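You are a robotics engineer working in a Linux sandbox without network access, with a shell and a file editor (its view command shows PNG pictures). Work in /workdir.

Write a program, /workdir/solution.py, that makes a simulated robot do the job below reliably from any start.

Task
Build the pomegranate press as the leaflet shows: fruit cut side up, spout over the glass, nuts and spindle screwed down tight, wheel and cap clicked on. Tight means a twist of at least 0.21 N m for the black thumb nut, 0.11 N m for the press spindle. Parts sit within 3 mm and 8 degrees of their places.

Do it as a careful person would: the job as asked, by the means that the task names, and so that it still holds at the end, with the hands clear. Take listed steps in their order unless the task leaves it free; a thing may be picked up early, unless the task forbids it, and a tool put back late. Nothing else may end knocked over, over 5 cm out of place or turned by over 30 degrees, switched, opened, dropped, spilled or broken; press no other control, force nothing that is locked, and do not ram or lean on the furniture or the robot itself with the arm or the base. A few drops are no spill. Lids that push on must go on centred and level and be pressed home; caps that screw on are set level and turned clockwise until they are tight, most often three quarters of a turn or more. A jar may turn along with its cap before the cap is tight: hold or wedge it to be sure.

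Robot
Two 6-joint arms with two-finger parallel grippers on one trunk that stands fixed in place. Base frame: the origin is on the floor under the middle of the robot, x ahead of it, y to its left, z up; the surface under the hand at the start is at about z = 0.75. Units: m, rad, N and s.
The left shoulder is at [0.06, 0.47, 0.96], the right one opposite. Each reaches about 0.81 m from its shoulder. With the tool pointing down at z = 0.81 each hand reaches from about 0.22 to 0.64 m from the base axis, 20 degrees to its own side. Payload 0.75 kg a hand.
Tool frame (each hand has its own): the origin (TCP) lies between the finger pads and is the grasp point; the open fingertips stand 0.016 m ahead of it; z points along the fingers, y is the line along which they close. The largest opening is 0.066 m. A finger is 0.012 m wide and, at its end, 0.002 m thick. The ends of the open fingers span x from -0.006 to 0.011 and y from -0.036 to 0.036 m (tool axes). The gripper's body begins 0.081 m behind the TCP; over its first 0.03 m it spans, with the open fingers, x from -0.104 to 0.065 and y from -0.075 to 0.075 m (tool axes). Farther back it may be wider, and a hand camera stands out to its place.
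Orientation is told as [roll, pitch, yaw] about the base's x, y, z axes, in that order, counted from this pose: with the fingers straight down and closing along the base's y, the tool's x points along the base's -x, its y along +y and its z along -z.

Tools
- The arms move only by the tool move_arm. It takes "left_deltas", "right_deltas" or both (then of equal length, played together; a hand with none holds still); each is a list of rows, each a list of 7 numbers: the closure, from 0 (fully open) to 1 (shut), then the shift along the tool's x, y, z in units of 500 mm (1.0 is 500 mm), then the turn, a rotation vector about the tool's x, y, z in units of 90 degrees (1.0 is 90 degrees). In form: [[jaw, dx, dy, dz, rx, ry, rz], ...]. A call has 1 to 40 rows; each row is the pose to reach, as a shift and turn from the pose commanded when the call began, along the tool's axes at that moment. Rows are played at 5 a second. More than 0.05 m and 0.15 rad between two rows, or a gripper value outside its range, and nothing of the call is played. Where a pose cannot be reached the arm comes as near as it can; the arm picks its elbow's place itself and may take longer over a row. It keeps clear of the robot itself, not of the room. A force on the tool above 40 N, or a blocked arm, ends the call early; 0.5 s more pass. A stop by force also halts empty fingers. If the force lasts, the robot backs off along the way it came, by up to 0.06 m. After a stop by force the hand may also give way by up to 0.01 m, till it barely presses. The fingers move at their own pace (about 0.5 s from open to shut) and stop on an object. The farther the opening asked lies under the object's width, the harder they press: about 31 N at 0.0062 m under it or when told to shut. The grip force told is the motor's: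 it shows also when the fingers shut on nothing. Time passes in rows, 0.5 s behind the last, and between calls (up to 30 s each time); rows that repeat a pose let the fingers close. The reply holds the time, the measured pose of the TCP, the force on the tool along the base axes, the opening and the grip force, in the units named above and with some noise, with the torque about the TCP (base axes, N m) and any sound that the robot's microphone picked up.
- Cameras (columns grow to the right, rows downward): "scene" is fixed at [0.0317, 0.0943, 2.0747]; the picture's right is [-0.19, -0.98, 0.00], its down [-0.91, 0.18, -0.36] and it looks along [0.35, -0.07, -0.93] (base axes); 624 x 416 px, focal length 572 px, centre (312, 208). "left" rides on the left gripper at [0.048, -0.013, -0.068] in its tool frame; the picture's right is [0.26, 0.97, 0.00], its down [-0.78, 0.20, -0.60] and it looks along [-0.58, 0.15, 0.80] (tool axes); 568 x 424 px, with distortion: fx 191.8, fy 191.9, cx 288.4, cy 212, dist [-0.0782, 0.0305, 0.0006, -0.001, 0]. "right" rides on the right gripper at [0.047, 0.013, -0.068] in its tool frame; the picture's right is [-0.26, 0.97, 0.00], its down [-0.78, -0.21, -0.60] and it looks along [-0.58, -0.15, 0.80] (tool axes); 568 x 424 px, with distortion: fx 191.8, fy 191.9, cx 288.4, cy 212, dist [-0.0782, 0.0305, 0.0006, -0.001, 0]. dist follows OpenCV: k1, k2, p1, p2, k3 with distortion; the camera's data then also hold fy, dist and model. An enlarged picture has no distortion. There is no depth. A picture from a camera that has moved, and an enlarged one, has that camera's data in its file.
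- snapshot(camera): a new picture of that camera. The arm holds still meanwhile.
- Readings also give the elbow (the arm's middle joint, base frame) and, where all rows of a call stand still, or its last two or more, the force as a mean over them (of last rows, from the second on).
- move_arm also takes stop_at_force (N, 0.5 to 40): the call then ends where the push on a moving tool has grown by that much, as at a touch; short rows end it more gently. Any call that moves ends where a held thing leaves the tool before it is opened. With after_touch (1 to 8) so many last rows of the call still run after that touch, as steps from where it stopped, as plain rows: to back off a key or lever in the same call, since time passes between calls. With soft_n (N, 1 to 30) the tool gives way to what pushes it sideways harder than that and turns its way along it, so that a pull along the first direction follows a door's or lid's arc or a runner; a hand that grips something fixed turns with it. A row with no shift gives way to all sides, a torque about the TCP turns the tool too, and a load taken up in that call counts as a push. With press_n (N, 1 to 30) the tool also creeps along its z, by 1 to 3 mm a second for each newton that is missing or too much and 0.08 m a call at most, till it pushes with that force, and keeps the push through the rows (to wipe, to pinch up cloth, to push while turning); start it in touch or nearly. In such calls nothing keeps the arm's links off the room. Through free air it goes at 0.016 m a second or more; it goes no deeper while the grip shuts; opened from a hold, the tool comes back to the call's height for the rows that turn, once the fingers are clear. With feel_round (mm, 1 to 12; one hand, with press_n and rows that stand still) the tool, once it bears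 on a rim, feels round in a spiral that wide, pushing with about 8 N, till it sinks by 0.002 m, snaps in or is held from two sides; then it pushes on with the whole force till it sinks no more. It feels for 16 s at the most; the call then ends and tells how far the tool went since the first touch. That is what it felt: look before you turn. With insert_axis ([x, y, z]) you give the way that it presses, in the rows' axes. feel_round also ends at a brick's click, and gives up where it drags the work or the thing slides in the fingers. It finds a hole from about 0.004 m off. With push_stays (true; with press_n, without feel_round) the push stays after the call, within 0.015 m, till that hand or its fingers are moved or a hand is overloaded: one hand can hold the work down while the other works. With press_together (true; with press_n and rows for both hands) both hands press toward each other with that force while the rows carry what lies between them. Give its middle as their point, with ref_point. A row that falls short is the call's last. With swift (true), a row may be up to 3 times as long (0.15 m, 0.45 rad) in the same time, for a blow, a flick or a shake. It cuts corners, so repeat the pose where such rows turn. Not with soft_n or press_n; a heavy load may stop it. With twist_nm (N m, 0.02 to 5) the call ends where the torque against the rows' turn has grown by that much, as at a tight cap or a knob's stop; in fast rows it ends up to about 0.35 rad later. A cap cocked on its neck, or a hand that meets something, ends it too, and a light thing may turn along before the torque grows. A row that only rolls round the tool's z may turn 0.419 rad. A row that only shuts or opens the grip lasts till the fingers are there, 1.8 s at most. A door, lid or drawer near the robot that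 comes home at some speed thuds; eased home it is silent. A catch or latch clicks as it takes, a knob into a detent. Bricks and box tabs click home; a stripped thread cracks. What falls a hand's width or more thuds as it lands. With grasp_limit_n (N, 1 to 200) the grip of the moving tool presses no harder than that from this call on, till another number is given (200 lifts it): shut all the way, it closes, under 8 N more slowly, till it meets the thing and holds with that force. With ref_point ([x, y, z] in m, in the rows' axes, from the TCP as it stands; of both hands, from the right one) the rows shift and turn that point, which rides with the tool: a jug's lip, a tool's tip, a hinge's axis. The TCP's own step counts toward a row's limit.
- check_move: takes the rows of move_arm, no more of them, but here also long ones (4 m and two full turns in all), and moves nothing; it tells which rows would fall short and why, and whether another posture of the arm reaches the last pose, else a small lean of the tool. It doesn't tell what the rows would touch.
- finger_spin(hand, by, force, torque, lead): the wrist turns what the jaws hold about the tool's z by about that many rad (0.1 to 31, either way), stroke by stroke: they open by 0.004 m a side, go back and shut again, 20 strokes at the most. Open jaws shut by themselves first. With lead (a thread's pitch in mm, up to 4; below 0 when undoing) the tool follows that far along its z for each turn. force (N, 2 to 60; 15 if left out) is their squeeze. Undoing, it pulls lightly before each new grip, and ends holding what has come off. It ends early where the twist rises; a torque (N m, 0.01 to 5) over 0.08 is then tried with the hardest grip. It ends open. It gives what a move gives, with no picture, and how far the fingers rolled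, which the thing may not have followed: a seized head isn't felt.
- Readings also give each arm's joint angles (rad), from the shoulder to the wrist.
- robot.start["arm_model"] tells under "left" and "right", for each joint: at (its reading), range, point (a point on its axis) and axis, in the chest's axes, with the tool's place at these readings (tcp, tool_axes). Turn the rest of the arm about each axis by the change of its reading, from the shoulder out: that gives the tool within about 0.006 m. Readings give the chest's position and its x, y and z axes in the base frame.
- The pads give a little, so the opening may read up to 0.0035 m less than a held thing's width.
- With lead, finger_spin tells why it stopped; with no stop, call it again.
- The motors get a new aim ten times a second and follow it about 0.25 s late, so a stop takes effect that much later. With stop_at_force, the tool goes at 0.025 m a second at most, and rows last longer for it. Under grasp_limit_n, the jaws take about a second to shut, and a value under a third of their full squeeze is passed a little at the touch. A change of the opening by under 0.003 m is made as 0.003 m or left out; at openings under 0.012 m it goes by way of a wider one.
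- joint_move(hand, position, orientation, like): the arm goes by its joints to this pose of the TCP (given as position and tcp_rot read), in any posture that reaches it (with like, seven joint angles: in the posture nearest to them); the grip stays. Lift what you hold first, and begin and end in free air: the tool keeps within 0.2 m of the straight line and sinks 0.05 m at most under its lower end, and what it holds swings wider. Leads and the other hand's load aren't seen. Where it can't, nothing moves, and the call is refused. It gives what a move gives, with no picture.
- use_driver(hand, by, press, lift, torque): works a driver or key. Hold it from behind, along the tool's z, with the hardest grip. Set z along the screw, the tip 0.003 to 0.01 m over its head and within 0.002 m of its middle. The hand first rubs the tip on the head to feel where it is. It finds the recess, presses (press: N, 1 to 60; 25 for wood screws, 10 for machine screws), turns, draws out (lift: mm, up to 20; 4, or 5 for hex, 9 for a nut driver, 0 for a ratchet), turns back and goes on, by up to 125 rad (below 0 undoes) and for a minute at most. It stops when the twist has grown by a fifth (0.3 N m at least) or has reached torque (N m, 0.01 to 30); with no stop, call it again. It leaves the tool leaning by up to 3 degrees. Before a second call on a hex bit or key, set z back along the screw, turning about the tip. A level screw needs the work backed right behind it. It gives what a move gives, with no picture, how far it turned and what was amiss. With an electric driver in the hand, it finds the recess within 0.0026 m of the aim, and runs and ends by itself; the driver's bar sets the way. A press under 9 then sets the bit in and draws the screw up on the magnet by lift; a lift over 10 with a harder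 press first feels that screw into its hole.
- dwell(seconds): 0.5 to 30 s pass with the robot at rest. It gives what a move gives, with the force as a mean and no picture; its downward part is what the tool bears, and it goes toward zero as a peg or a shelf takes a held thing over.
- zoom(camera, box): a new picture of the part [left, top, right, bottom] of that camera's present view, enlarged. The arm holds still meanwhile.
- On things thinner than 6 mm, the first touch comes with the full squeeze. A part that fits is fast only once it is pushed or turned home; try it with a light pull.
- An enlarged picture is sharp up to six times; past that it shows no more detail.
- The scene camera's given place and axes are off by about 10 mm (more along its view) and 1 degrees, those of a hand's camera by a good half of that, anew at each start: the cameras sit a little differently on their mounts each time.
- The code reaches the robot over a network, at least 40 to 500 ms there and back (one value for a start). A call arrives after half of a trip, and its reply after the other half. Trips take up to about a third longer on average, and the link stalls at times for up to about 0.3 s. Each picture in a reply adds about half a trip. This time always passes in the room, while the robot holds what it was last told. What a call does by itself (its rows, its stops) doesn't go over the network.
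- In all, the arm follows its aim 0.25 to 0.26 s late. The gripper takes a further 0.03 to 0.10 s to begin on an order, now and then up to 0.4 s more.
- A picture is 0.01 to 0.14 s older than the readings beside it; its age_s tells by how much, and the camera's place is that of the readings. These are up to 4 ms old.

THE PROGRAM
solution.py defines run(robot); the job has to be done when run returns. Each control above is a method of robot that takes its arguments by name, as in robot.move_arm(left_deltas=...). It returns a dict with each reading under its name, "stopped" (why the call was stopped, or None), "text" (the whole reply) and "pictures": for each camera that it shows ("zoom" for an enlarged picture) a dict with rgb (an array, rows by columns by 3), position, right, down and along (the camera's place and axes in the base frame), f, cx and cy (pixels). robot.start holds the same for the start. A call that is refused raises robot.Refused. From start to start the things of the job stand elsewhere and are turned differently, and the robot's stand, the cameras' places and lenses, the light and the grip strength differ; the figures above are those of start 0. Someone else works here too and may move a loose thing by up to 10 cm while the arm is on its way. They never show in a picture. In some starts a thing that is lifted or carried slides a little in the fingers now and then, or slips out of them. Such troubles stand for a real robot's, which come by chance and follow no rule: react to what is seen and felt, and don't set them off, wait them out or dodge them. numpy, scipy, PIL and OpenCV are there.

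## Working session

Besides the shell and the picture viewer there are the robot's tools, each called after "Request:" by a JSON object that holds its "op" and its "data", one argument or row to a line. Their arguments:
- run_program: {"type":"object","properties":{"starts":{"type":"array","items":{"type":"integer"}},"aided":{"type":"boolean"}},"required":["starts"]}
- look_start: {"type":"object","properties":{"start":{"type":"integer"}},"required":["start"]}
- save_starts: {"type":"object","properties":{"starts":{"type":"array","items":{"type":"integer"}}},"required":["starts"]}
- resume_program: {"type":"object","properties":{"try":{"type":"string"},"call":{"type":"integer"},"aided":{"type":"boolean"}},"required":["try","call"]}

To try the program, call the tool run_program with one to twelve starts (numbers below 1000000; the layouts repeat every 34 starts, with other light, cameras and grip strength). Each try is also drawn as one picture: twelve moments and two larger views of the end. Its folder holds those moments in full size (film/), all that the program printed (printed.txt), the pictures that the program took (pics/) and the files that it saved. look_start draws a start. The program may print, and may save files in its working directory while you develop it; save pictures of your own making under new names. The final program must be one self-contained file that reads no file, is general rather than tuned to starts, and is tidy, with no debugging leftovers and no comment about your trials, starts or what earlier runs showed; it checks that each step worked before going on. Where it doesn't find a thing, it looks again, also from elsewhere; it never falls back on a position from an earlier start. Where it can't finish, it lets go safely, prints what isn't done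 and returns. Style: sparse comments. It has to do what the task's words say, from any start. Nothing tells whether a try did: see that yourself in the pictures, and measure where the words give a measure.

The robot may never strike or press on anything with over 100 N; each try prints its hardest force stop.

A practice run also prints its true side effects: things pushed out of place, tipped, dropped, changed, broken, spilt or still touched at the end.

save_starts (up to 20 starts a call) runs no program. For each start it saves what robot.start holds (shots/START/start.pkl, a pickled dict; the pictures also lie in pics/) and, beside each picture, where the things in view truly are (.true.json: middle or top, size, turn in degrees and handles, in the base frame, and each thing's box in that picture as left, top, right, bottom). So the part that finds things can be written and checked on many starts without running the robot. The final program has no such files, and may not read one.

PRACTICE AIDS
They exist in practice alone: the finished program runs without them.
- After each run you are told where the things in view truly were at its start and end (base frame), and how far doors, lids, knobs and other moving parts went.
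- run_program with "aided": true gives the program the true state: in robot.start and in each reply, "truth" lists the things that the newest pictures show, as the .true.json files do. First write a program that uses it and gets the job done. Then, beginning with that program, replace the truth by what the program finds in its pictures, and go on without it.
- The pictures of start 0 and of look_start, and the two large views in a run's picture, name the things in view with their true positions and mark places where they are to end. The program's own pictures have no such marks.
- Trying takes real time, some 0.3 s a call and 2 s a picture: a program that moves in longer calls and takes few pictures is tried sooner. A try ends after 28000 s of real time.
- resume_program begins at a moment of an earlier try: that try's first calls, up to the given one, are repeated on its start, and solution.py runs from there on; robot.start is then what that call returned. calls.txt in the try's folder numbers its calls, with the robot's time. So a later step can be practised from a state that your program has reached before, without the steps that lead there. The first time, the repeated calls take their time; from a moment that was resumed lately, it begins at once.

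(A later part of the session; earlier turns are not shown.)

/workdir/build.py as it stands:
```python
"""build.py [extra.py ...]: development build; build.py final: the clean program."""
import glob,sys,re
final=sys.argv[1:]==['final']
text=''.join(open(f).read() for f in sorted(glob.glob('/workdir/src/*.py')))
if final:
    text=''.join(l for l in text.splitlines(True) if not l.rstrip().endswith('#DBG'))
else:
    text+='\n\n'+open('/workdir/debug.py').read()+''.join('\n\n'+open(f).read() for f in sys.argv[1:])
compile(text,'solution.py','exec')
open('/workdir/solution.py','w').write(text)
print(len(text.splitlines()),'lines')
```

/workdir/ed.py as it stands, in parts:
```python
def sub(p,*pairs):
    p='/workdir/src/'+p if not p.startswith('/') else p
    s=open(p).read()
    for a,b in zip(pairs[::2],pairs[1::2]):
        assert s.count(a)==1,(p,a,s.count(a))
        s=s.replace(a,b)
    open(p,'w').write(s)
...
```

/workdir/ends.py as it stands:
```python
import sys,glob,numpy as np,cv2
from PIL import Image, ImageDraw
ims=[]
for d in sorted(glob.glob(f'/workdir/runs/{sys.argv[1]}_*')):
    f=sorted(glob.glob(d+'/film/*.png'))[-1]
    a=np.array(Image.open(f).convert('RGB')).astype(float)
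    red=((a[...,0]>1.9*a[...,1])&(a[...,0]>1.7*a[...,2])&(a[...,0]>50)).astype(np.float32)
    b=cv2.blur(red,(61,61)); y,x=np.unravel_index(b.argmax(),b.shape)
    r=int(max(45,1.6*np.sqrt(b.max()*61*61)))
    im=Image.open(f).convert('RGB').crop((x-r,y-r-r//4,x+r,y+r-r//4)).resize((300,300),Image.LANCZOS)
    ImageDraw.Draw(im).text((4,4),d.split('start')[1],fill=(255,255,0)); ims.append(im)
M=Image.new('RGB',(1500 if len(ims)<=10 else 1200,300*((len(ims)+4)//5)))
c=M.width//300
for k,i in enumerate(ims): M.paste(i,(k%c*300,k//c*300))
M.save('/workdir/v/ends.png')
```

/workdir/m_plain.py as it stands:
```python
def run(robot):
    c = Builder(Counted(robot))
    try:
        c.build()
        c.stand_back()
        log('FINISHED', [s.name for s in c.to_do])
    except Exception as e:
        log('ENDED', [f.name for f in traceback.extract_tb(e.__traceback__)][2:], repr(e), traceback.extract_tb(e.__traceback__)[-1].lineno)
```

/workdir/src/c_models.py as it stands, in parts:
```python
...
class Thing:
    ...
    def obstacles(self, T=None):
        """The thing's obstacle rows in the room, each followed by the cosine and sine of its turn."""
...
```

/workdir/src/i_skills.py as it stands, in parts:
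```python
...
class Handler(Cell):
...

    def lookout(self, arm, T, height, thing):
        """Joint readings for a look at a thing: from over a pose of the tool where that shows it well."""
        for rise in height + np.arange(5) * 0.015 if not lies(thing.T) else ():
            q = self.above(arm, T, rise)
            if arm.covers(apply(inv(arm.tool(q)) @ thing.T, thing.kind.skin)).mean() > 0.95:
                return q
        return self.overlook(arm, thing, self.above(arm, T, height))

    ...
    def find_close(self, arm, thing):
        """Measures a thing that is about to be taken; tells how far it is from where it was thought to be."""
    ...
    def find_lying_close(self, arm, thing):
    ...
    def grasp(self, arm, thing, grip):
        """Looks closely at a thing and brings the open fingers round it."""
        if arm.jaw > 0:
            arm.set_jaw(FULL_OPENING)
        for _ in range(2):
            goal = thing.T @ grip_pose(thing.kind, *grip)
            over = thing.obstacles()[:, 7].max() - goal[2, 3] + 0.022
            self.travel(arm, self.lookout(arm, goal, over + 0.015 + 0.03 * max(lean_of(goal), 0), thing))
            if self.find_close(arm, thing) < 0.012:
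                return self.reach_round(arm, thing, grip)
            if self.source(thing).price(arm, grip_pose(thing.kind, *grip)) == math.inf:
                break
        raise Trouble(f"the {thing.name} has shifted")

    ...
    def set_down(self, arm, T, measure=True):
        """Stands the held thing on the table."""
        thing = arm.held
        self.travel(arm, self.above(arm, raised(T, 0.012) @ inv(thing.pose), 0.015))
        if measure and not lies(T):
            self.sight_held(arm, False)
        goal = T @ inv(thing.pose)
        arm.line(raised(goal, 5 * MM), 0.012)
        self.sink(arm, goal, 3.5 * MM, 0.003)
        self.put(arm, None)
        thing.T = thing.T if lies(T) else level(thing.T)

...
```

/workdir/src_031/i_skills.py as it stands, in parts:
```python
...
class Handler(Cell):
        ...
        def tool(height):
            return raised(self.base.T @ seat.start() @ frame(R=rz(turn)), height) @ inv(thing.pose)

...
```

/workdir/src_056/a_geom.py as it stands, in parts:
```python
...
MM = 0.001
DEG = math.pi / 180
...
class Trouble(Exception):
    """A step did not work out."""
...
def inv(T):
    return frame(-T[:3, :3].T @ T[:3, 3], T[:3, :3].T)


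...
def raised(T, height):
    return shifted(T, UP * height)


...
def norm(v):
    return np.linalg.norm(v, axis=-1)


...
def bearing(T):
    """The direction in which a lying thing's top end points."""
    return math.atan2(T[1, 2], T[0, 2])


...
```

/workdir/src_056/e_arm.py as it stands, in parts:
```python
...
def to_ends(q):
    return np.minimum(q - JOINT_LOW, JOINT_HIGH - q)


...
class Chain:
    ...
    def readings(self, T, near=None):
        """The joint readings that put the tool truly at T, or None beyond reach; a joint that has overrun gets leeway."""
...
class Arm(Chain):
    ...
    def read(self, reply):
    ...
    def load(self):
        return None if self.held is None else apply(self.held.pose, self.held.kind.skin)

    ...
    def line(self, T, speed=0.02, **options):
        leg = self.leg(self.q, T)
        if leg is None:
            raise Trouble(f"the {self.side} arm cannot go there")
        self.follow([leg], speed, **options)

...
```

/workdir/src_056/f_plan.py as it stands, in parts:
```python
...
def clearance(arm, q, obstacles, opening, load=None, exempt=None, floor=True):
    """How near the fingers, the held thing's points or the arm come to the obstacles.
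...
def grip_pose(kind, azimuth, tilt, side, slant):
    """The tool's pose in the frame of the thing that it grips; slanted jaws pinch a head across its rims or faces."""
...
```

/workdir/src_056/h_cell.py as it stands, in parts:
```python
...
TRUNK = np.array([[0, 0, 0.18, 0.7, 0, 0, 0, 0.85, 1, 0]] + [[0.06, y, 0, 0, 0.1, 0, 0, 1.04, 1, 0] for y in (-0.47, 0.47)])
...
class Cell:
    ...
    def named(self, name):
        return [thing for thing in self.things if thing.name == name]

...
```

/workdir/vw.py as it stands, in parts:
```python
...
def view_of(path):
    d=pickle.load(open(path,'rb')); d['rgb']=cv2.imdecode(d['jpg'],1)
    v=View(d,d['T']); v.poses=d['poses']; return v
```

```bash
cd /workdir && export OMP_NUM_THREADS=1 OPENBLAS_NUM_THREADS=1 && cat > t.py <<'E'
from ed import *
sub('i_skills.py', """            if self.find_close(arm, thing) < 0.012:
""", """            if self.find_close(arm, thing) < 0.012 and self.has_room(arm, thing.T @ grip_pose(thing.kind, *grip)):
""",
"""    def lookout(self""", '''    def has_room(self, arm, T):
        """Tells whether the arm and the hand's body keep off the things at this pose of the tool."""
        q = arm.readings(T)
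        return q is not None and clearance(arm, q, TRUNK, arm.opening, exempt=self.obstacles(), floor=False) > -2.5 * MM

    def lookout(self''',
"""        goal = T @ inv(thing.pose)
        arm.line(raised(goal, 5 * MM), 0.012)
""", """        goal = T @ inv(thing.pose)
        if not self.has_room(arm, goal):
            raise Trouble(f"the {thing.name} has turned too far in the fingers to be set down there")
        arm.line(raised(goal, 5 * MM), 0.012)
""")
E
python t.py; for s in 128 133; do grep -v "^    \|\[k \|^  base\|^  rack" runs/056_start$s/log.txt | grep -B7 "TROUBLE a pose is out of reach" | tr -s ' ' | cut -c1-110; done; cat > t2.py <<'E'
exec(open('vw.py').read())
c=load('056_start131',max(int(p.split('state')[1][:-4]) for p in glob.glob('runs/056_start131/state*'))); arm=c.arms[1]
M=np.loadtxt('runs/056_start131/moves.txt'); M=M[M[:,0]==1]
Q=M[:,28:34]; P=np.array([arm.tool(q)[:3,3] for q in Q])*1e3
q=Q[norm(P-(362.1,32.3,986.5)).argmin()]; print(q.round(2).tolist(), to_ends(q).round(2).tolist())
# the close look on the reversed spindle
c=load('056_start125',991); t=c.named('spindle')[0]
for n in (201,202):
    v=view_of(f'runs/056_start125/k/{n}_spindle.pkl'); t.T=v.poses[0]; c.aim=lambda *a: v
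    t0=time.time(); print(c.find_lying_close(c.arms[1],t), bearing(t.T)/DEG, time.time()-t0)
def log(*a): pass
out=[]
import re
for d in sorted(glob.glob('runs/05[46]_*')):
    for m in re.finditer(r'\[k (\d+)\]\n  lying spindle score (\S+)',open(d+'/log.txt').read()):
        if float(m[2])>.5:
            v=view_of(f'{d}/k/{int(m[1]):03d}_spindle.pkl'); t.T=v.poses[0]; c.aim=lambda *a: v
            out.append(round(c.find_lying_close(c.arms[1],t)*1e3,1))
print(sorted(map(float,out)))
E
python t2.py
```

```text
seen nut [-0.1 0.2 0.5] tilt 0.5
 sight nut score 0.62 n 341 surprise 3.4 [-0. -0. 0.5 0.2 0. 0. ]
seated nut 0.5 yaw 0.0 at [ 72.1 0.1 173.8] 
=== checkpoint 942 cpu 238 next spindle
plan spindle [(6.0, True), (7.0, False), (7.0, False), (7.2, False)]
pick spindle right az 180 tilt -85 1
 lying spindle score 0.65 tilt 97 [-4.3 6.1 7. -5.4 7.4 -8.9]
TROUBLE a pose is out of reach
seen nut [-0. 0.8 -0.3] tilt 0.6
 sight nut score 0.56 n 334 surprise 1.5 [-0.1 -0. -0.2 0.1 -0.2 -0. ]
seated nut -0.3 yaw 0.0 at [ 72. 0.9 173.8] 
=== checkpoint 1033 cpu 184 next spindle
plan spindle [(4.6, False), (5.0, False), (5.1, False), (5.5, False)]
pick spindle right az 0 tilt 97 1
 lying spindle score 0.66 tilt 93 [-5.8 4.8 4.7 1.3 6.9 -3.7]
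TROUBLE a pose is out of reach
[0.97, 0.66, 0.86, 0.23, 1.31, 2.45] [2.03, 0.54, 0.5, 2.77, 0.85, 0.55]
  lying spindle score 0.71 tilt 81 [  30.7  -85.1  -14.6   -8.6   23.4 -175.7]
0.0637768267839775 111.35651385290288 0.7599248886108398
  lying spindle score 0.70 tilt 80 [  30.8  -85.2  -12.7   -7.7   21.1 -175.6]
0.06298703645795672 111.53645134860233 0.7511944770812988
[0.1, 0.1, 0.2, 0.2, 0.3, 0.3, 0.4, 0.4, 0.4, 0.5, 0.6, 0.6, 0.6, 0.6, 0.6, 0.6, 0.7, 0.7, 0.8, 0.8, 0.8, 0.8, 0.8, 0.8, 0.8, 0.8, 0.9, 1.0, 1.0, 1.1, 1.1, 1.1, 1.1, 1.1, 1.2, 1.2, 1.2, 1.3, 1.4, 1.9]
```

```bash
cd /workdir && python build.py m_plain.py && cp -r src src_057
```

```text
3010 lines
```

Request:
{"op": "run_program", "data": {
  "starts": [136,137,138,139,140,141,142,143,144,145,146,147]
}}

```text
start 136: the program ran to its end; ended at 2113 s after 1332 calls; force stops 1, the hardest at 40 N; side effects: none; picture: runs/057_start136/film.png
truly, at the start (base frame, m): red press base middle [0.505, 0.005, 0.846], turned -95.0 degrees; small juice glass middle [0.382, 0.265, 0.771], turned 33.0 degrees; small steel strainer middle [0.345, -0.037, 0.761], turned 24.0 degrees; steel juice pan middle [0.503, 0.195, 0.76], turned -165.0 degrees; white drain disc middle [0.73, 0.274, 0.754], turned 107.0 degrees; pomegranate half middle [0.371, 0.162, 0.763], turned 133.0 degrees; perforated press basket middle [0.358, 0.353, 0.775], turned -76.0 degrees; black press plate middle [0.496, 0.364, 0.765], turned 66.0 degrees; red crossbar middle [0.399, -0.231, 0.763], turned -77.0 degrees; press column middle [0.527, -0.154, 0.83], turned -89.0 degrees; brass washer middle [0.474, -0.17, 0.77], turned -89.0 degrees; press column middle [0.528, -0.209, 0.83], turned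 -89.0 degrees; brass washer middle [0.475, -0.23, 0.77], turned -89.0 degrees; black thumb nut middle [0.609, -0.141, 0.758], turned -152.0 degrees; black thumb nut middle [0.312, -0.152, 0.758], turned 76.0 degrees; press spindle middle [0.618, -0.278, 0.762], turned 153.0 degrees
truly, at the end (base frame, m): red press base middle [0.347, -0.021, 0.846], turned -90.0 degrees; small juice glass middle [0.293, -0.021, 0.787], turned 63.0 degrees; small steel strainer middle [0.294, -0.02, 0.806], turned 69.0 degrees; steel juice pan middle [0.359, -0.021, 0.832], turned -90.0 degrees; white drain disc middle [0.376, -0.021, 0.83], turned 31.0 degrees; pomegranate half middle [0.377, -0.021, 0.848], turned 150.0 degrees; perforated press basket middle [0.376, -0.02, 0.851], turned -78.0 degrees; black press plate middle [0.377, -0.021, 0.877], turned 66.0 degrees; red crossbar middle [0.377, -0.021, 0.919], turned -90.0 degrees; press column middle [0.376, -0.093, 0.836], turned -90.0 degrees; brass washer middle [0.376, -0.093, 0.922], turned -90.0 degrees; press column middle [0.376, 0.05, 0.836], turned -129.0 degrees; brass washer middle [0.377, 0.051, 0.922], turned -110.0 degrees; black thumb nut middle [0.376, 0.051, 0.932], turned 165.0 degrees; black thumb nut middle [0.376, -0.093, 0.932], turned 62.0 degrees; black hand wheel middle [0.377, -0.021, 0.959], turned -49.0 degrees
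Setback with the glass: the strainer is not where it was
Setback with the plate: the left arm was stopped: stopped in row 5 (left hand): the force on the tool passed its limit at 40 N (the readings are from after the stop); the commanded pose is now the measured one

start 137: the program ran to its end; ended at 2097 s after 1323 calls; force stops 0; side effects: none; picture: runs/057_start137/film.png
truly, at the start (base frame, m): red press base middle [0.594, -0.047, 0.846], turned -96.0 degrees; small juice glass middle [0.409, -0.005, 0.771], turned -175.0 degrees; small steel strainer middle [0.323, -0.051, 0.761], turned 116.0 degrees; steel juice pan middle [0.481, 0.162, 0.76], turned -103.0 degrees; white drain disc middle [0.329, 0.133, 0.754], turned 20.0 degrees; pomegranate half middle [0.341, 0.302, 0.763], turned 5.0 degrees; perforated press basket middle [0.54, 0.294, 0.775], turned 107.0 degrees; black press plate middle [0.445, 0.279, 0.765], turned -13.0 degrees; red crossbar middle [0.398, -0.2, 0.763], turned 62.0 degrees; press column middle [0.562, -0.208, 0.83], turned -95.0 degrees; brass washer middle [0.507, -0.219, 0.77], turned -95.0 degrees; press column middle [0.557, -0.263, 0.83], turned -95.0 degrees; brass washer middle [0.503, -0.279, 0.77], turned -95.0 degrees; black thumb nut middle [0.415, -0.327, 0.758], turned -44.0 degrees; black thumb nut middle [0.403, -0.074, 0.758], turned 54.0 degrees; press spindle middle [0.502, -0.39, 0.764], turned -65.0 degrees
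truly, at the end (base frame, m): red press base middle [0.349, -0.037, 0.846], turned -89.0 degrees; small juice glass middle [0.294, -0.037, 0.787], turned -129.0 degrees; small steel strainer middle [0.295, -0.037, 0.806], turned 61.0 degrees; steel juice pan middle [0.361, -0.037, 0.832], turned -89.0 degrees; white drain disc middle [0.378, -0.036, 0.83], turned 21.0 degrees; pomegranate half middle [0.377, -0.037, 0.848], turned 53.0 degrees; perforated press basket middle [0.376, -0.036, 0.851], turned 106.0 degrees; black press plate middle [0.377, -0.036, 0.877], turned 3.0 degrees; red crossbar middle [0.377, -0.037, 0.919], turned 91.0 degrees; press column middle [0.378, -0.108, 0.836], turned -89.0 degrees; press column middle [0.376, 0.035, 0.836], turned -129.0 degrees; black thumb nut middle [0.378, -0.109, 0.932], turned -41.0 degrees; black thumb nut middle [0.377, 0.035, 0.932], turned 42.0 degrees; press spindle middle [0.377, -0.037, 0.926], turned -88.0 degrees; black hand wheel middle [0.377, -0.037, 0.959], turned 144.0 degrees; red centre cap middle [0.377, -0.037, 0.97], turned 44.0 degrees
Setback with the strainer: the strainer is not where it was

start 138: the program ran to its end; ended at 1980 s after 1300 calls; force stops 0; side effects: none; picture: runs/057_start138/film.png
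truly, at the start (base frame, m): red press base middle [0.474, 0.009, 0.846], turned -89.0 degrees; small juice glass middle [0.629, 0.06, 0.771], turned -80.0 degrees; small steel strainer middle [0.315, -0.006, 0.761], turned -46.0 degrees; steel juice pan middle [0.587, 0.171, 0.76], turned -93.0 degrees; white drain disc middle [0.334, 0.177, 0.754], turned -70.0 degrees; pomegranate half middle [0.399, 0.275, 0.763], turned 23.0 degrees; perforated press basket middle [0.748, 0.257, 0.775], turned -112.0 degrees; black press plate middle [0.582, 0.326, 0.765], turned 13.0 degrees; red crossbar middle [0.406, -0.219, 0.763], turned -90.0 degrees; press column middle [0.519, -0.132, 0.83], turned -86.0 degrees; brass washer middle [0.467, -0.15, 0.77], turned -86.0 degrees; press column middle [0.522, -0.187, 0.83], turned -86.0 degrees; brass washer middle [0.471, -0.21, 0.77], turned -86.0 degrees; black thumb nut middle [0.621, -0.197, 0.758], turned 131.0 degrees; black thumb nut middle [0.348, -0.159, 0.758], turned -53.0 degrees; press spindle middle [0.594, -0.067, 0.761], turned -51.0 degrees
truly, at the end (base frame, m): red press base middle [0.346, 0.033, 0.846], turned -88.0 degrees; small juice glass middle [0.291, 0.032, 0.787], turned 0.0 degrees; small steel strainer middle [0.291, 0.032, 0.806], turned -31.0 degrees; steel juice pan middle [0.357, 0.033, 0.832], turned -88.0 degrees; white drain disc middle [0.375, 0.033, 0.83], turned -97.0 degrees; pomegranate half middle [0.374, 0.034, 0.848], turned 27.0 degrees; perforated press basket middle [0.375, 0.033, 0.851], turned -84.0 degrees; black press plate middle [0.375, 0.033, 0.877], turned 15.0 degrees; red crossbar middle [0.375, 0.035, 0.919], turned 92.0 degrees; press column middle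 [0.377, -0.038, 0.836], turned -82.0 degrees; press column middle [0.372, 0.107, 0.836], turned -133.0 degrees; brass washer middle [0.373, 0.106, 0.922], turned -111.0 degrees; black thumb nut middle [0.377, -0.037, 0.932], turned 122.0 degrees; black thumb nut middle [0.372, 0.106, 0.932], turned -124.0 degrees; press spindle middle [0.375, 0.035, 0.926], turned -82.0 degrees; black hand wheel middle [0.375, 0.035, 0.959], turned 26.0 degrees

start 139: the program ran to its end; ended at 2091 s after 1277 calls; force stops 0; side effects: none; picture: runs/057_start139/film.png
truly, at the start (base frame, m): red press base middle [0.502, 0.0, 0.846], turned -90.0 degrees; small juice glass middle [0.312, 0.089, 0.771], turned 97.0 degrees; small steel strainer middle [0.635, -0.08, 0.761], turned 31.0 degrees; steel juice pan middle [0.555, 0.176, 0.76], turned -110.0 degrees; white drain disc middle [0.42, 0.324, 0.754], turned -21.0 degrees; pomegranate half middle [0.398, 0.192, 0.763], turned -39.0 degrees; perforated press basket middle [0.646, 0.354, 0.775], turned -69.0 degrees; black press plate middle [0.538, 0.314, 0.765], turned 165.0 degrees; red crossbar middle [0.41, -0.235, 0.763], turned -90.0 degrees; press column middle [0.517, -0.179, 0.83], turned -88.0 degrees; brass washer middle [0.465, -0.196, 0.77], turned -88.0 degrees; press column middle [0.519, -0.234, 0.83], turned -88.0 degrees; brass washer middle [0.467, -0.256, 0.77], turned -88.0 degrees; black thumb nut middle [0.627, -0.216, 0.758], turned 79.0 degrees; black thumb nut middle [0.324, -0.175, 0.758], turned 170.0 degrees; press spindle middle [0.364, -0.102, 0.762], turned -28.0 degrees
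truly, at the end (base frame, m): red press base middle [0.347, 0.031, 0.846], turned -90.0 degrees; small juice glass middle [0.293, 0.031, 0.787], turned 96.0 degrees; small steel strainer middle [0.293, 0.031, 0.806], turned 31.0 degrees; steel juice pan middle [0.359, 0.031, 0.832], turned -91.0 degrees; white drain disc middle [0.376, 0.031, 0.83], turned -21.0 degrees; pomegranate half middle [0.377, 0.031, 0.848], turned -25.0 degrees; perforated press basket middle [0.377, 0.03, 0.851], turned -68.0 degrees; black press plate middle [0.376, 0.03, 0.877], turned 165.0 degrees; red crossbar middle [0.376, 0.032, 0.919], turned 89.0 degrees; press column middle [0.375, -0.041, 0.836], turned -55.0 degrees; brass washer middle [0.375, -0.04, 0.922], turned -90.0 degrees; press column middle [0.376, 0.102, 0.836], turned -130.0 degrees; brass washer middle [0.377, 0.103, 0.922], turned -112.0 degrees; black thumb nut middle [0.376, 0.103, 0.932], turned 50.0 degrees; black thumb nut middle [0.375, -0.041, 0.932], turned 158.0 degrees; press spindle middle [0.376, 0.032, 0.926], turned 177.0 degrees

start 140: the program ran to its end; ended at 2409 s after 1218 calls; force stops 0; side effects: none; picture: runs/057_start140/film.png
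truly, at the start (base frame, m): red press base middle [0.479, -0.012, 0.846], turned -93.0 degrees; small juice glass middle [0.309, 0.184, 0.771], turned -28.0 degrees; small steel strainer middle [0.322, 0.01, 0.761], turned 88.0 degrees; steel juice pan middle [0.59, 0.162, 0.76], turned -95.0 degrees; white drain disc middle [0.448, 0.35, 0.754], turned -121.0 degrees; pomegranate half middle [0.332, 0.29, 0.763], turned 89.0 degrees; perforated press basket middle [0.467, 0.23, 0.775], turned -179.0 degrees; black press plate middle [0.655, 0.338, 0.765], turned -13.0 degrees; red crossbar middle [0.415, -0.224, 0.763], turned -88.0 degrees; press column middle [0.545, -0.16, 0.83], turned -90.0 degrees; brass washer middle [0.492, -0.175, 0.77], turned -90.0 degrees; press column middle [0.545, -0.215, 0.83], turned -90.0 degrees; brass washer middle [0.492, -0.235, 0.77], turned -90.0 degrees; black thumb nut middle [0.386, 0.124, 0.758], turned 27.0 degrees; black thumb nut middle [0.621, -0.121, 0.758], turned -128.0 degrees; press spindle middle [0.429, -0.349, 0.762], turned 20.0 degrees
truly, at the end (base frame, m): red press base middle [0.356, 0.053, 0.846], turned -87.0 degrees; small juice glass middle [0.301, 0.05, 0.787], turned 65.0 degrees; small steel strainer middle [0.301, 0.051, 0.806], turned 90.0 degrees; steel juice pan middle [0.368, 0.054, 0.832], turned -88.0 degrees; white drain disc middle [0.385, 0.055, 0.83], turned -118.0 degrees; pomegranate half middle [0.386, 0.055, 0.848], turned 91.0 degrees; perforated press basket middle [0.385, 0.055, 0.851], turned -177.0 degrees; black press plate middle [0.385, 0.056, 0.877], turned -11.0 degrees; red crossbar middle [0.385, 0.055, 0.919], turned -87.0 degrees; press column middle [0.389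, -0.018, 0.836], turned -79.0 degrees; brass washer middle [0.389, -0.017, 0.922], turned -88.0 degrees; brass washer middle [0.382, 0.126, 0.922], turned -128.0 degrees; black thumb nut middle [0.381, 0.127, 0.932], turned 33.0 degrees; black thumb nut middle [0.388, -0.017, 0.932], turned 170.0 degrees; press spindle middle [0.385, 0.055, 0.926], turned -176.0 degrees; black hand wheel middle [0.385, 0.055, 0.959], turned -49.0 degrees
Setback with the glass: the glass is not where it was

start 141: the program ran to its end; ended at 2185 s after 1503 calls; force stops 0; side effects: none; picture: runs/057_start141/film.png
truly, at the start (base frame, m): red press base middle [0.502, 0.0, 0.846], turned -90.0 degrees; small juice glass middle [0.333, 0.073, 0.771], turned 55.0 degrees; small steel strainer middle [0.319, -0.082, 0.761], turned 161.0 degrees; steel juice pan middle [0.501, 0.223, 0.76], turned -86.0 degrees; white drain disc middle [0.323, 0.194, 0.754], turned 124.0 degrees; pomegranate half middle [0.349, 0.366, 0.763], turned 98.0 degrees; perforated press basket middle [0.605, 0.336, 0.775], turned 30.0 degrees; black press plate middle [0.444, 0.357, 0.765], turned -3.0 degrees; red crossbar middle [0.451, -0.206, 0.763], turned -112.0 degrees; press column middle [0.644, -0.173, 0.83], turned -105.0 degrees; brass washer middle [0.589, -0.174, 0.77], turned -105.0 degrees; press column middle [0.63, -0.227, 0.83], turned -105.0 degrees; brass washer middle [0.574, -0.232, 0.77], turned -105.0 degrees; black thumb nut middle [0.639, 0.068, 0.758], turned 88.0 degrees; black thumb nut middle [0.335, -0.28, 0.758], turned -128.0 degrees; press spindle middle [0.644, -0.076, 0.762], turned 82.0 degrees
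truly, at the end (base frame, m): red press base middle [0.349, -0.035, 0.846], turned -90.0 degrees; small juice glass middle [0.294, -0.035, 0.787], turned 33.0 degrees; small steel strainer middle [0.294, -0.035, 0.806], turned 160.0 degrees; steel juice pan middle [0.361, -0.034, 0.832], turned -89.0 degrees; white drain disc middle [0.379, -0.033, 0.83], turned 140.0 degrees; pomegranate half middle [0.376, -0.034, 0.848], turned 125.0 degrees; perforated press basket middle [0.377, -0.034, 0.851], turned 34.0 degrees; black press plate middle [0.378, -0.035, 0.877], turned -4.0 degrees; red crossbar middle [0.377, -0.035, 0.919], turned -90.0 degrees; brass washer middle [0.379, -0.106, 0.922], turned -66.0 degrees; press column middle [0.377, 0.037, 0.836], turned -127.0 degrees; black thumb nut middle [0.378, -0.106, 0.932], turned 80.0 degrees; black thumb nut middle [0.377, 0.038, 0.932], turned -172.0 degrees; press spindle middle [0.377, -0.035, 0.926], turned 43.0 degrees; black hand wheel middle [0.377, -0.035, 0.959], turned 73.0 degrees; red centre cap middle [0.377, -0.035, 0.97], turned 121.0 degrees
Setback with the glass: the glass is not where it was
Setback with the spindle: the fingers did not close on the spindle

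start 142: the program ran to its end; ended at 2433 s after 1503 calls; force stops 1, the hardest at 40 N; side effects: none; picture: runs/057_start142/film.png
truly, at the start (base frame, m): red press base middle [0.561, 0.12, 0.846], turned -98.0 degrees; small juice glass middle [0.374, 0.184, 0.771], turned -16.0 degrees; small steel strainer middle [0.331, 0.003, 0.761], turned -77.0 degrees; steel juice pan middle [0.504, 0.331, 0.76], turned -18.0 degrees; white drain disc middle [0.335, 0.284, 0.754], turned -156.0 degrees; pomegranate half middle [0.35, 0.379, 0.763], turned 79.0 degrees; perforated press basket middle [0.48, 0.462, 0.775], turned -104.0 degrees; black press plate middle [0.373, 0.469, 0.765], turned 30.0 degrees; red crossbar middle [0.41, -0.135, 0.763], turned -90.0 degrees; press column middle [0.533, -0.076, 0.83], turned -96.0 degrees; brass washer middle [0.479, -0.086, 0.77], turned -96.0 degrees; press column middle [0.528, -0.131, 0.83], turned -96.0 degrees; brass washer middle [0.473, -0.146, 0.77], turned -96.0 degrees; black thumb nut middle [0.412, 0.086, 0.758], turned 10.0 degrees; black thumb nut middle [0.426, -0.001, 0.758], turned -128.0 degrees; press spindle middle [0.639, -0.085, 0.762], turned -41.0 degrees
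truly, at the end (base frame, m): red press base middle [0.349, 0.146, 0.846], turned -90.0 degrees; small juice glass middle [0.293, 0.146, 0.787], turned -17.0 degrees; small steel strainer middle [0.293, 0.146, 0.806], turned -105.0 degrees; steel juice pan middle [0.359, 0.146, 0.832], turned -89.0 degrees; white drain disc middle [0.376, 0.145, 0.83], turned 175.0 degrees; pomegranate half middle [0.377, 0.145, 0.848], turned 52.0 degrees; perforated press basket middle [0.376, 0.146, 0.851], turned -104.0 degrees; black press plate middle [0.376, 0.146, 0.877], turned 31.0 degrees; red crossbar middle [0.377, 0.146, 0.919], turned -90.0 degrees; press column middle [0.376, 0.218, 0.836], turned -22.0 degrees; brass washer middle [0.378, 0.074, 0.922], turned -106.0 degrees; press column middle [0.378, 0.074, 0.836], turned -105.0 degrees; brass washer middle [0.376, 0.218, 0.922], turned -90.0 degrees; black thumb nut middle [0.377, 0.218, 0.932], turned -1.0 degrees; black thumb nut middle [0.377, 0.074, 0.932], turned -139.0 degrees; black hand wheel middle [0.377, 0.146, 0.959], turned 172.0 degrees
Setback with the glass: the glass does not sit right

start 143: the program ran to its end; ended at 2120 s after 1311 calls; force stops 0; side effects: none; picture: runs/057_start143/film.png
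truly, at the start (base frame, m): red press base middle [0.52, -0.002, 0.846], turned -100.0 degrees; small juice glass middle [0.301, 0.086, 0.771], turned -47.0 degrees; small steel strainer middle [0.323, 0.193, 0.761], turned 118.0 degrees; steel juice pan middle [0.567, 0.191, 0.76], turned -84.0 degrees; white drain disc middle [0.475, 0.332, 0.754], turned 150.0 degrees; pomegranate half middle [0.431, 0.174, 0.763], turned 177.0 degrees; perforated press basket middle [0.631, 0.346, 0.775], turned -38.0 degrees; black press plate middle [0.33, 0.294, 0.765], turned -58.0 degrees; red crossbar middle [0.437, -0.22, 0.763], turned -74.0 degrees; press column middle [0.593, -0.172, 0.83], turned -75.0 degrees; brass washer middle [0.545, -0.2, 0.77], turned -75.0 degrees; press column middle [0.607, -0.225, 0.83], turned -75.0 degrees; brass washer middle [0.561, -0.258, 0.77], turned -75.0 degrees; black thumb nut middle [0.33, -0.038, 0.758], turned 44.0 degrees; black thumb nut middle [0.322, -0.218, 0.758], turned -102.0 degrees; press spindle middle [0.683, -0.321, 0.766], turned -14.0 degrees
truly, at the end (base frame, m): red press base middle [0.345, 0.037, 0.846], turned -90.0 degrees; small juice glass middle [0.289, 0.038, 0.787], turned -17.0 degrees; small steel strainer middle [0.29, 0.038, 0.806], turned 118.0 degrees; steel juice pan middle [0.355, 0.037, 0.832], turned -91.0 degrees; pomegranate half middle [0.372, 0.036, 0.848], turned 176.0 degrees; perforated press basket middle [0.372, 0.037, 0.851], turned -39.0 degrees; black press plate middle [0.373, 0.037, 0.877], turned -58.0 degrees; red crossbar middle [0.373, 0.038, 0.919], turned 89.0 degrees; press column middle [0.372, -0.035, 0.836], turned -68.0 degrees; press column middle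 [0.374, 0.109, 0.836], turned -86.0 degrees; brass washer middle [0.374, 0.11, 0.922], turned -72.0 degrees; black thumb nut middle [0.373, -0.035, 0.932], turned 32.0 degrees; black thumb nut middle [0.373, 0.109, 0.932], turned -131.0 degrees; black hand wheel middle [0.373, 0.038, 0.959], turned 164.0 degrees; red centre cap middle [0.373, 0.038, 0.97], turned -141.0 degrees
Setback with the column: a pose is out of reach
Setback with the column: the column does not go into its place

start 144: the program ran to its end; ended at 2037 s after 1261 calls; force stops 0; side effects: none; picture: runs/057_start144/film.png
truly, at the start (base frame, m): red press base middle [0.547, 0.078, 0.846], turned -104.0 degrees; small juice glass middle [0.358, 0.161, 0.771], turned -18.0 degrees; small steel strainer middle [0.358, 0.08, 0.761], turned -69.0 degrees; steel juice pan middle [0.619, 0.339, 0.76], turned 166.0 degrees; white drain disc middle [0.435, 0.269, 0.754], turned 137.0 degrees; pomegranate half middle [0.312, 0.309, 0.763], turned -83.0 degrees; perforated press basket middle [0.466, 0.392, 0.775], turned 135.0 degrees; black press plate middle [0.323, 0.402, 0.765], turned 74.0 degrees; red crossbar middle [0.41, -0.185, 0.763], turned -90.0 degrees; press column middle [0.549, -0.109, 0.83], turned -88.0 degrees; brass washer middle [0.496, -0.126, 0.77], turned -88.0 degrees; press column middle [0.551, -0.164, 0.83], turned -88.0 degrees; brass washer middle [0.498, -0.186, 0.77], turned -88.0 degrees; black thumb nut middle [0.314, -0.046, 0.758], turned 178.0 degrees; black thumb nut middle [0.33, -0.137, 0.758], turned 149.0 degrees; press spindle middle [0.481, -0.228, 0.766], turned -177.0 degrees
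truly, at the end (base frame, m): red press base middle [0.348, 0.048, 0.846], turned -91.0 degrees; small juice glass middle [0.294, 0.048, 0.787], turned -64.0 degrees; small steel strainer middle [0.293, 0.049, 0.806], turned -115.0 degrees; steel juice pan middle [0.359, 0.048, 0.832], turned -91.0 degrees; white drain disc middle [0.376, 0.048, 0.83], turned 137.0 degrees; pomegranate half middle [0.376, 0.048, 0.848], turned -84.0 degrees; perforated press basket middle [0.376, 0.049, 0.851], turned 136.0 degrees; black press plate middle [0.376, 0.048, 0.877], turned 69.0 degrees; red crossbar middle [0.377, 0.048, 0.919], turned -90.0 degrees; press column middle [0.377, -0.025, 0.836], turned -55.0 degrees; brass washer middle [0.376, -0.024, 0.922], turned -91.0 degrees; press column middle [0.377, 0.12, 0.836], turned -128.0 degrees; brass washer middle [0.377, 0.12, 0.922], turned -97.0 degrees; black thumb nut middle [0.376, -0.024, 0.932], turned 157.0 degrees; black thumb nut middle [0.377, 0.119, 0.932], turned 50.0 degrees; press spindle middle [0.377, 0.048, 0.926], turned -74.0 degrees

start 145: the program ran to its end; ended at 2262 s after 1415 calls; force stops 0; side effects: none; picture: runs/057_start145/film.png
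truly, at the start (base frame, m): red press base middle [0.497, -0.014, 0.846], turned -90.0 degrees; small juice glass middle [0.305, 0.084, 0.771], turned -95.0 degrees; small steel strainer middle [0.346, 0.003, 0.761], turned -139.0 degrees; steel juice pan middle [0.585, 0.214, 0.76], turned -90.0 degrees; white drain disc middle [0.456, 0.2, 0.754], turned -108.0 degrees; pomegranate half middle [0.326, 0.256, 0.763], turned -41.0 degrees; perforated press basket middle [0.658, 0.085, 0.775], turned 173.0 degrees; black press plate middle [0.537, 0.332, 0.765], turned -69.0 degrees; red crossbar middle [0.426, -0.246, 0.763], turned -90.0 degrees; press column middle [0.534, -0.168, 0.83], turned -88.0 degrees; brass washer middle [0.482, -0.185, 0.77], turned -88.0 degrees; press column middle [0.536, -0.223, 0.83], turned -88.0 degrees; brass washer middle [0.484, -0.245, 0.77], turned -88.0 degrees; black thumb nut middle [0.336, -0.16, 0.758], turned -39.0 degrees; black thumb nut middle [0.616, -0.175, 0.758], turned 169.0 degrees; press spindle middle [0.51, -0.357, 0.762], turned 176.0 degrees
truly, at the end (base frame, m): red press base middle [0.352, 0.04, 0.846], turned -85.0 degrees; small juice glass middle [0.298, 0.037, 0.787], turned -90.0 degrees; small steel strainer middle [0.299, 0.037, 0.806], turned -131.0 degrees; steel juice pan middle [0.363, 0.041, 0.832], turned -86.0 degrees; white drain disc middle [0.38, 0.042, 0.83], turned -103.0 degrees; pomegranate half middle [0.38, 0.042, 0.848], turned -36.0 degrees; perforated press basket middle [0.38, 0.042, 0.851], turned 89.0 degrees; black press plate middle [0.38, 0.042, 0.877], turned -64.0 degrees; red crossbar middle [0.38, 0.044, 0.919], turned -86.0 degrees; press column middle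 [0.385, -0.029, 0.836], turned -78.0 degrees; press column middle [0.374, 0.115, 0.836], turned -152.0 degrees; brass washer middle [0.374, 0.115, 0.922], turned -124.0 degrees; black thumb nut middle [0.374, 0.115, 0.932], turned -140.0 degrees; black thumb nut middle [0.386, -0.029, 0.932], turned 160.0 degrees; press spindle middle [0.38, 0.044, 0.926], turned -51.0 degrees; black hand wheel middle [0.38, 0.044, 0.959], turned -152.0 degrees

start 146: the program ran to its end; ended at 2522 s after 1316 calls; force stops 0; side effects: none; picture: runs/057_start146/film.png
truly, at the start (base frame, m): red press base middle [0.511, -0.009, 0.846], turned -97.0 degrees; small juice glass middle [0.347, 0.37, 0.771], turned -102.0 degrees; small steel strainer middle [0.484, 0.267, 0.761], turned -33.0 degrees; steel juice pan middle [0.519, 0.165, 0.76], turned -91.0 degrees; white drain disc middle [0.348, 0.16, 0.754], turned -122.0 degrees; pomegranate half middle [0.308, 0.284, 0.763], turned -92.0 degrees; perforated press basket middle [0.637, 0.349, 0.775], turned 64.0 degrees; black press plate middle [0.447, 0.363, 0.765], turned -46.0 degrees; red crossbar middle [0.41, -0.244, 0.763], turned -82.0 degrees; press column middle [0.536, -0.169, 0.83], turned -84.0 degrees; brass washer middle [0.485, -0.189, 0.77], turned -84.0 degrees; press column middle [0.542, -0.223, 0.83], turned -84.0 degrees; brass washer middle [0.491, -0.249, 0.77], turned -84.0 degrees; black thumb nut middle [0.314, -0.193, 0.758], turned -105.0 degrees; black thumb nut middle [0.614, -0.165, 0.758], turned 177.0 degrees; press spindle middle [0.514, -0.35, 0.765], turned -8.0 degrees
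truly, at the end (base frame, m): red press base middle [0.35, -0.041, 0.846], turned -90.0 degrees; small juice glass middle [0.295, -0.041, 0.787], turned -103.0 degrees; small steel strainer middle [0.295, -0.041, 0.806], turned -32.0 degrees; steel juice pan middle [0.362, -0.041, 0.832], turned -91.0 degrees; white drain disc middle [0.379, -0.042, 0.83], turned -124.0 degrees; pomegranate half middle [0.38, -0.042, 0.848], turned -34.0 degrees; perforated press basket middle [0.378, -0.041, 0.851], turned 64.0 degrees; black press plate middle [0.379, -0.041, 0.877], turned -46.0 degrees; red crossbar middle [0.378, -0.042, 0.919], turned -90.0 degrees; press column middle [0.378, -0.113, 0.836], turned -67.0 degrees; brass washer middle [0.378, -0.113, 0.922], turned -118.0 degrees; press column middle [0.379, 0.03, 0.836], turned -129.0 degrees; brass washer middle [0.379, 0.031, 0.922], turned -91.0 degrees; black thumb nut middle [0.379, 0.031, 0.932], turned -145.0 degrees; black thumb nut middle [0.378, -0.113, 0.932], turned 167.0 degrees; press spindle middle [0.378, -0.042, 0.926], turned 47.0 degrees
Setback with the basket: the basket is not where it was

start 147: the program ran to its end; ended at 1242 s after 636 calls; force stops 0; side effects: none; picture: runs/057_start147/film.png
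truly, at the start (base frame, m): red press base middle [0.514, -0.007, 0.846], turned -87.0 degrees; small juice glass middle [0.432, 0.23, 0.771], turned -12.0 degrees; small steel strainer middle [0.357, 0.12, 0.761], turned 138.0 degrees; steel juice pan middle [0.594, 0.222, 0.76], turned -52.0 degrees; white drain disc middle [0.346, 0.368, 0.754], turned 115.0 degrees; pomegranate half middle [0.308, 0.27, 0.763], turned -84.0 degrees; perforated press basket middle [0.607, 0.361, 0.775], turned 27.0 degrees; black press plate middle [0.433, 0.349, 0.765], turned -10.0 degrees; red crossbar middle [0.402, -0.25, 0.763], turned -92.0 degrees; press column middle [0.541, -0.164, 0.83], turned -85.0 degrees; brass washer middle [0.49, -0.184, 0.77], turned -85.0 degrees; press column middle [0.546, -0.219, 0.83], turned -85.0 degrees; brass washer middle [0.495, -0.244, 0.77], turned -85.0 degrees; black thumb nut middle [0.624, -0.151, 0.758], turned -161.0 degrees; black thumb nut middle [0.309, -0.21, 0.758], turned 7.0 degrees; press spindle middle [0.385, 0.025, 0.762], turned -75.0 degrees
truly, at the end (base frame, m): red press base middle [0.348, -0.041, 0.846], turned -90.0 degrees; small juice glass middle [0.293, -0.042, 0.787], turned -12.0 degrees; small steel strainer middle [0.313, -0.041, 0.824], turned 118.0 degrees; steel juice pan middle [0.594, 0.222, 0.76], turned -52.0 degrees; white drain disc middle [0.346, 0.368, 0.754], turned 115.0 degrees; pomegranate half middle [0.308, 0.27, 0.763], turned -84.0 degrees; perforated press basket middle [0.607, 0.361, 0.775], turned 27.0 degrees; black press plate middle [0.433, 0.349, 0.765], turned -10.0 degrees; red crossbar middle [0.402, -0.25, 0.763], turned -92.0 degrees; press column middle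 [0.541, -0.164, 0.83], turned -85.0 degrees; brass washer middle [0.49, -0.184, 0.77], turned -85.0 degrees; press column middle [0.546, -0.219, 0.83], turned -85.0 degrees; brass washer middle [0.495, -0.244, 0.77], turned -85.0 degrees; black thumb nut middle [0.624, -0.151, 0.758], turned -161.0 degrees; black thumb nut middle [0.309, -0.21, 0.758], turned 7.0 degrees; press spindle middle [0.434, 0.147, 0.762], turned -55.0 degrees
Setback with the strainer: the strainer has left the fingers
Setback with the strainer: the strainer is not to be seen
Setback with the strainer: the strainer is not to be seen
Setback with the strainer: the strainer is not to be seen
Setback with the strainer: the strainer is not to be seen
Setback with the strainer: the strainer is not to be seen
Setback with the strainer: the strainer is not to be seen
```

```bash
cd /workdir && ls && wc -l src/*.py && ./S 057 | head -120
```

```text
F
L
S
__pycache__
acc.py
build.py
cal0.pkl
cal1_0.pkl
cal1_14.pkl
cal1_7.pkl
calall.pkl
debug.py
dev.py
drift.py
drift2.py
ed.py
ends.py
exc.py
exp1.py
eyes.pkl
fitarm.py
fr.pkl
fr.py
fr2.py
fr3.py
fr4.py
kin.py
lay.py
ld.py
m_collect.py
m_enter.py
m_exp.py
m_exp2.py
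m_fric.py
m_plain.py
m_run.py
m_turn.py
meas.py
mont.py
ov.py
p1.py
p2.py
p3.py
pics
plot.py
resume.txt
runs
servo.py
sfm.py
shots
sim.py
sim_extra.py
solution.py
sp.py
src
src_031
src_042
src_043
src_044
src_046
src_049
src_050
src_050b
src_054
src_056
src_057
st.py
start0
stop.txt
t.py
t0.txt
t1.txt
t2.py
t3.py
t_cal.py
t_cal2.py
t_cal3.py
t_fing.py
t_fing2.py
t_insp.py
t_insp2.py
t_survey.py
tmp.pkl
tr.py
v
vw.py
   137 src/a_geom.py
   119 src/b_shapes.py
   203 src/c_models.py
   252 src/d_vision.py
   385 src/e_arm.py
   222 src/f_plan.py
   321 src/g_survey.py
   271 src/h_cell.py
   349 src/i_skills.py
   196 src/j1_drag.py
   184 src/j2_fit.py
    65 src/j3_screw.py
   198 src/k_job.py
  2902 total
== 057_start136 FINISHED []  1329 cpu 245 next None felt 3 tries 18
   after 69 (glass): the strainer is not where it was
   after 509 (plate): the left arm was stopped: stopped in row 5 (left hand): the force on the tool passed its limit at 40 N (the re
== 057_start137 FINISHED []  1320 cpu 231 next None felt 4 tries 18
   after 278 (strainer): the strainer is not where it was
== 057_start138 FINISHED []  1297 cpu 224 next None felt 1 tries 17
== 057_start139 FINISHED []  1274 cpu 232 next None felt 4 tries 17
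== 057_start140 FINISHED []  1215 cpu 248 next None felt 4 tries 19
   after 172 (glass): the glass is not where it was
== 057_start141 FINISHED []  1500 cpu 249 next None felt 5 tries 18
   after 71 (glass): the glass is not where it was
   after 1161 (spindle): the fingers did not close on the spindle
== 057_start142 FINISHED []  1500 cpu 256 next None felt 1 tries 18
   after 226 (glass): the glass does not sit right
== 057_start143 FINISHED []  1308 cpu 219 next None felt 8 tries 24
   after 470 (column): a pose is out of reach
   after 548 (column): the column does not go into its place
== 057_start144 FINISHED []  1258 cpu 257 next None felt 6 tries 19
== 057_start145 FINISHED []  1412 cpu 280 next None felt 4 tries 17
== 057_start146 FINISHED []  1313 cpu 206 next None felt 5 tries 17
   after 425 (basket): the basket is not where it was
== 057_start147 FINISHED ['strainer', 'pan', 'disc', 'fruit', 'basket', 'plate', 'column', 'column', 'crossbar', 'washer', 'washer', 'nut', 'nut', 'spindle', 'wheel', 'cap']  633 cpu 238 next strainer felt 0 tries 2
   after 269 (strainer): the strainer has left the fingers
   after 305 (strainer): the strainer is not to be seen
   after 362 (strainer): the strainer is not to be seen
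   after 417 (strainer): the strainer is not to be seen
   after 469 (strainer): the strainer is not to be seen
   after 523 (strainer): the strainer is not to be seen
   after 578 (strainer): the strainer is not to be seen
```

```bash
cd /workdir && export OMP_NUM_THREADS=1 && python ends.py 057 && df -h . | tail -1
```

```text
/dev/vda        252G  9.4G   72G  12% /
```

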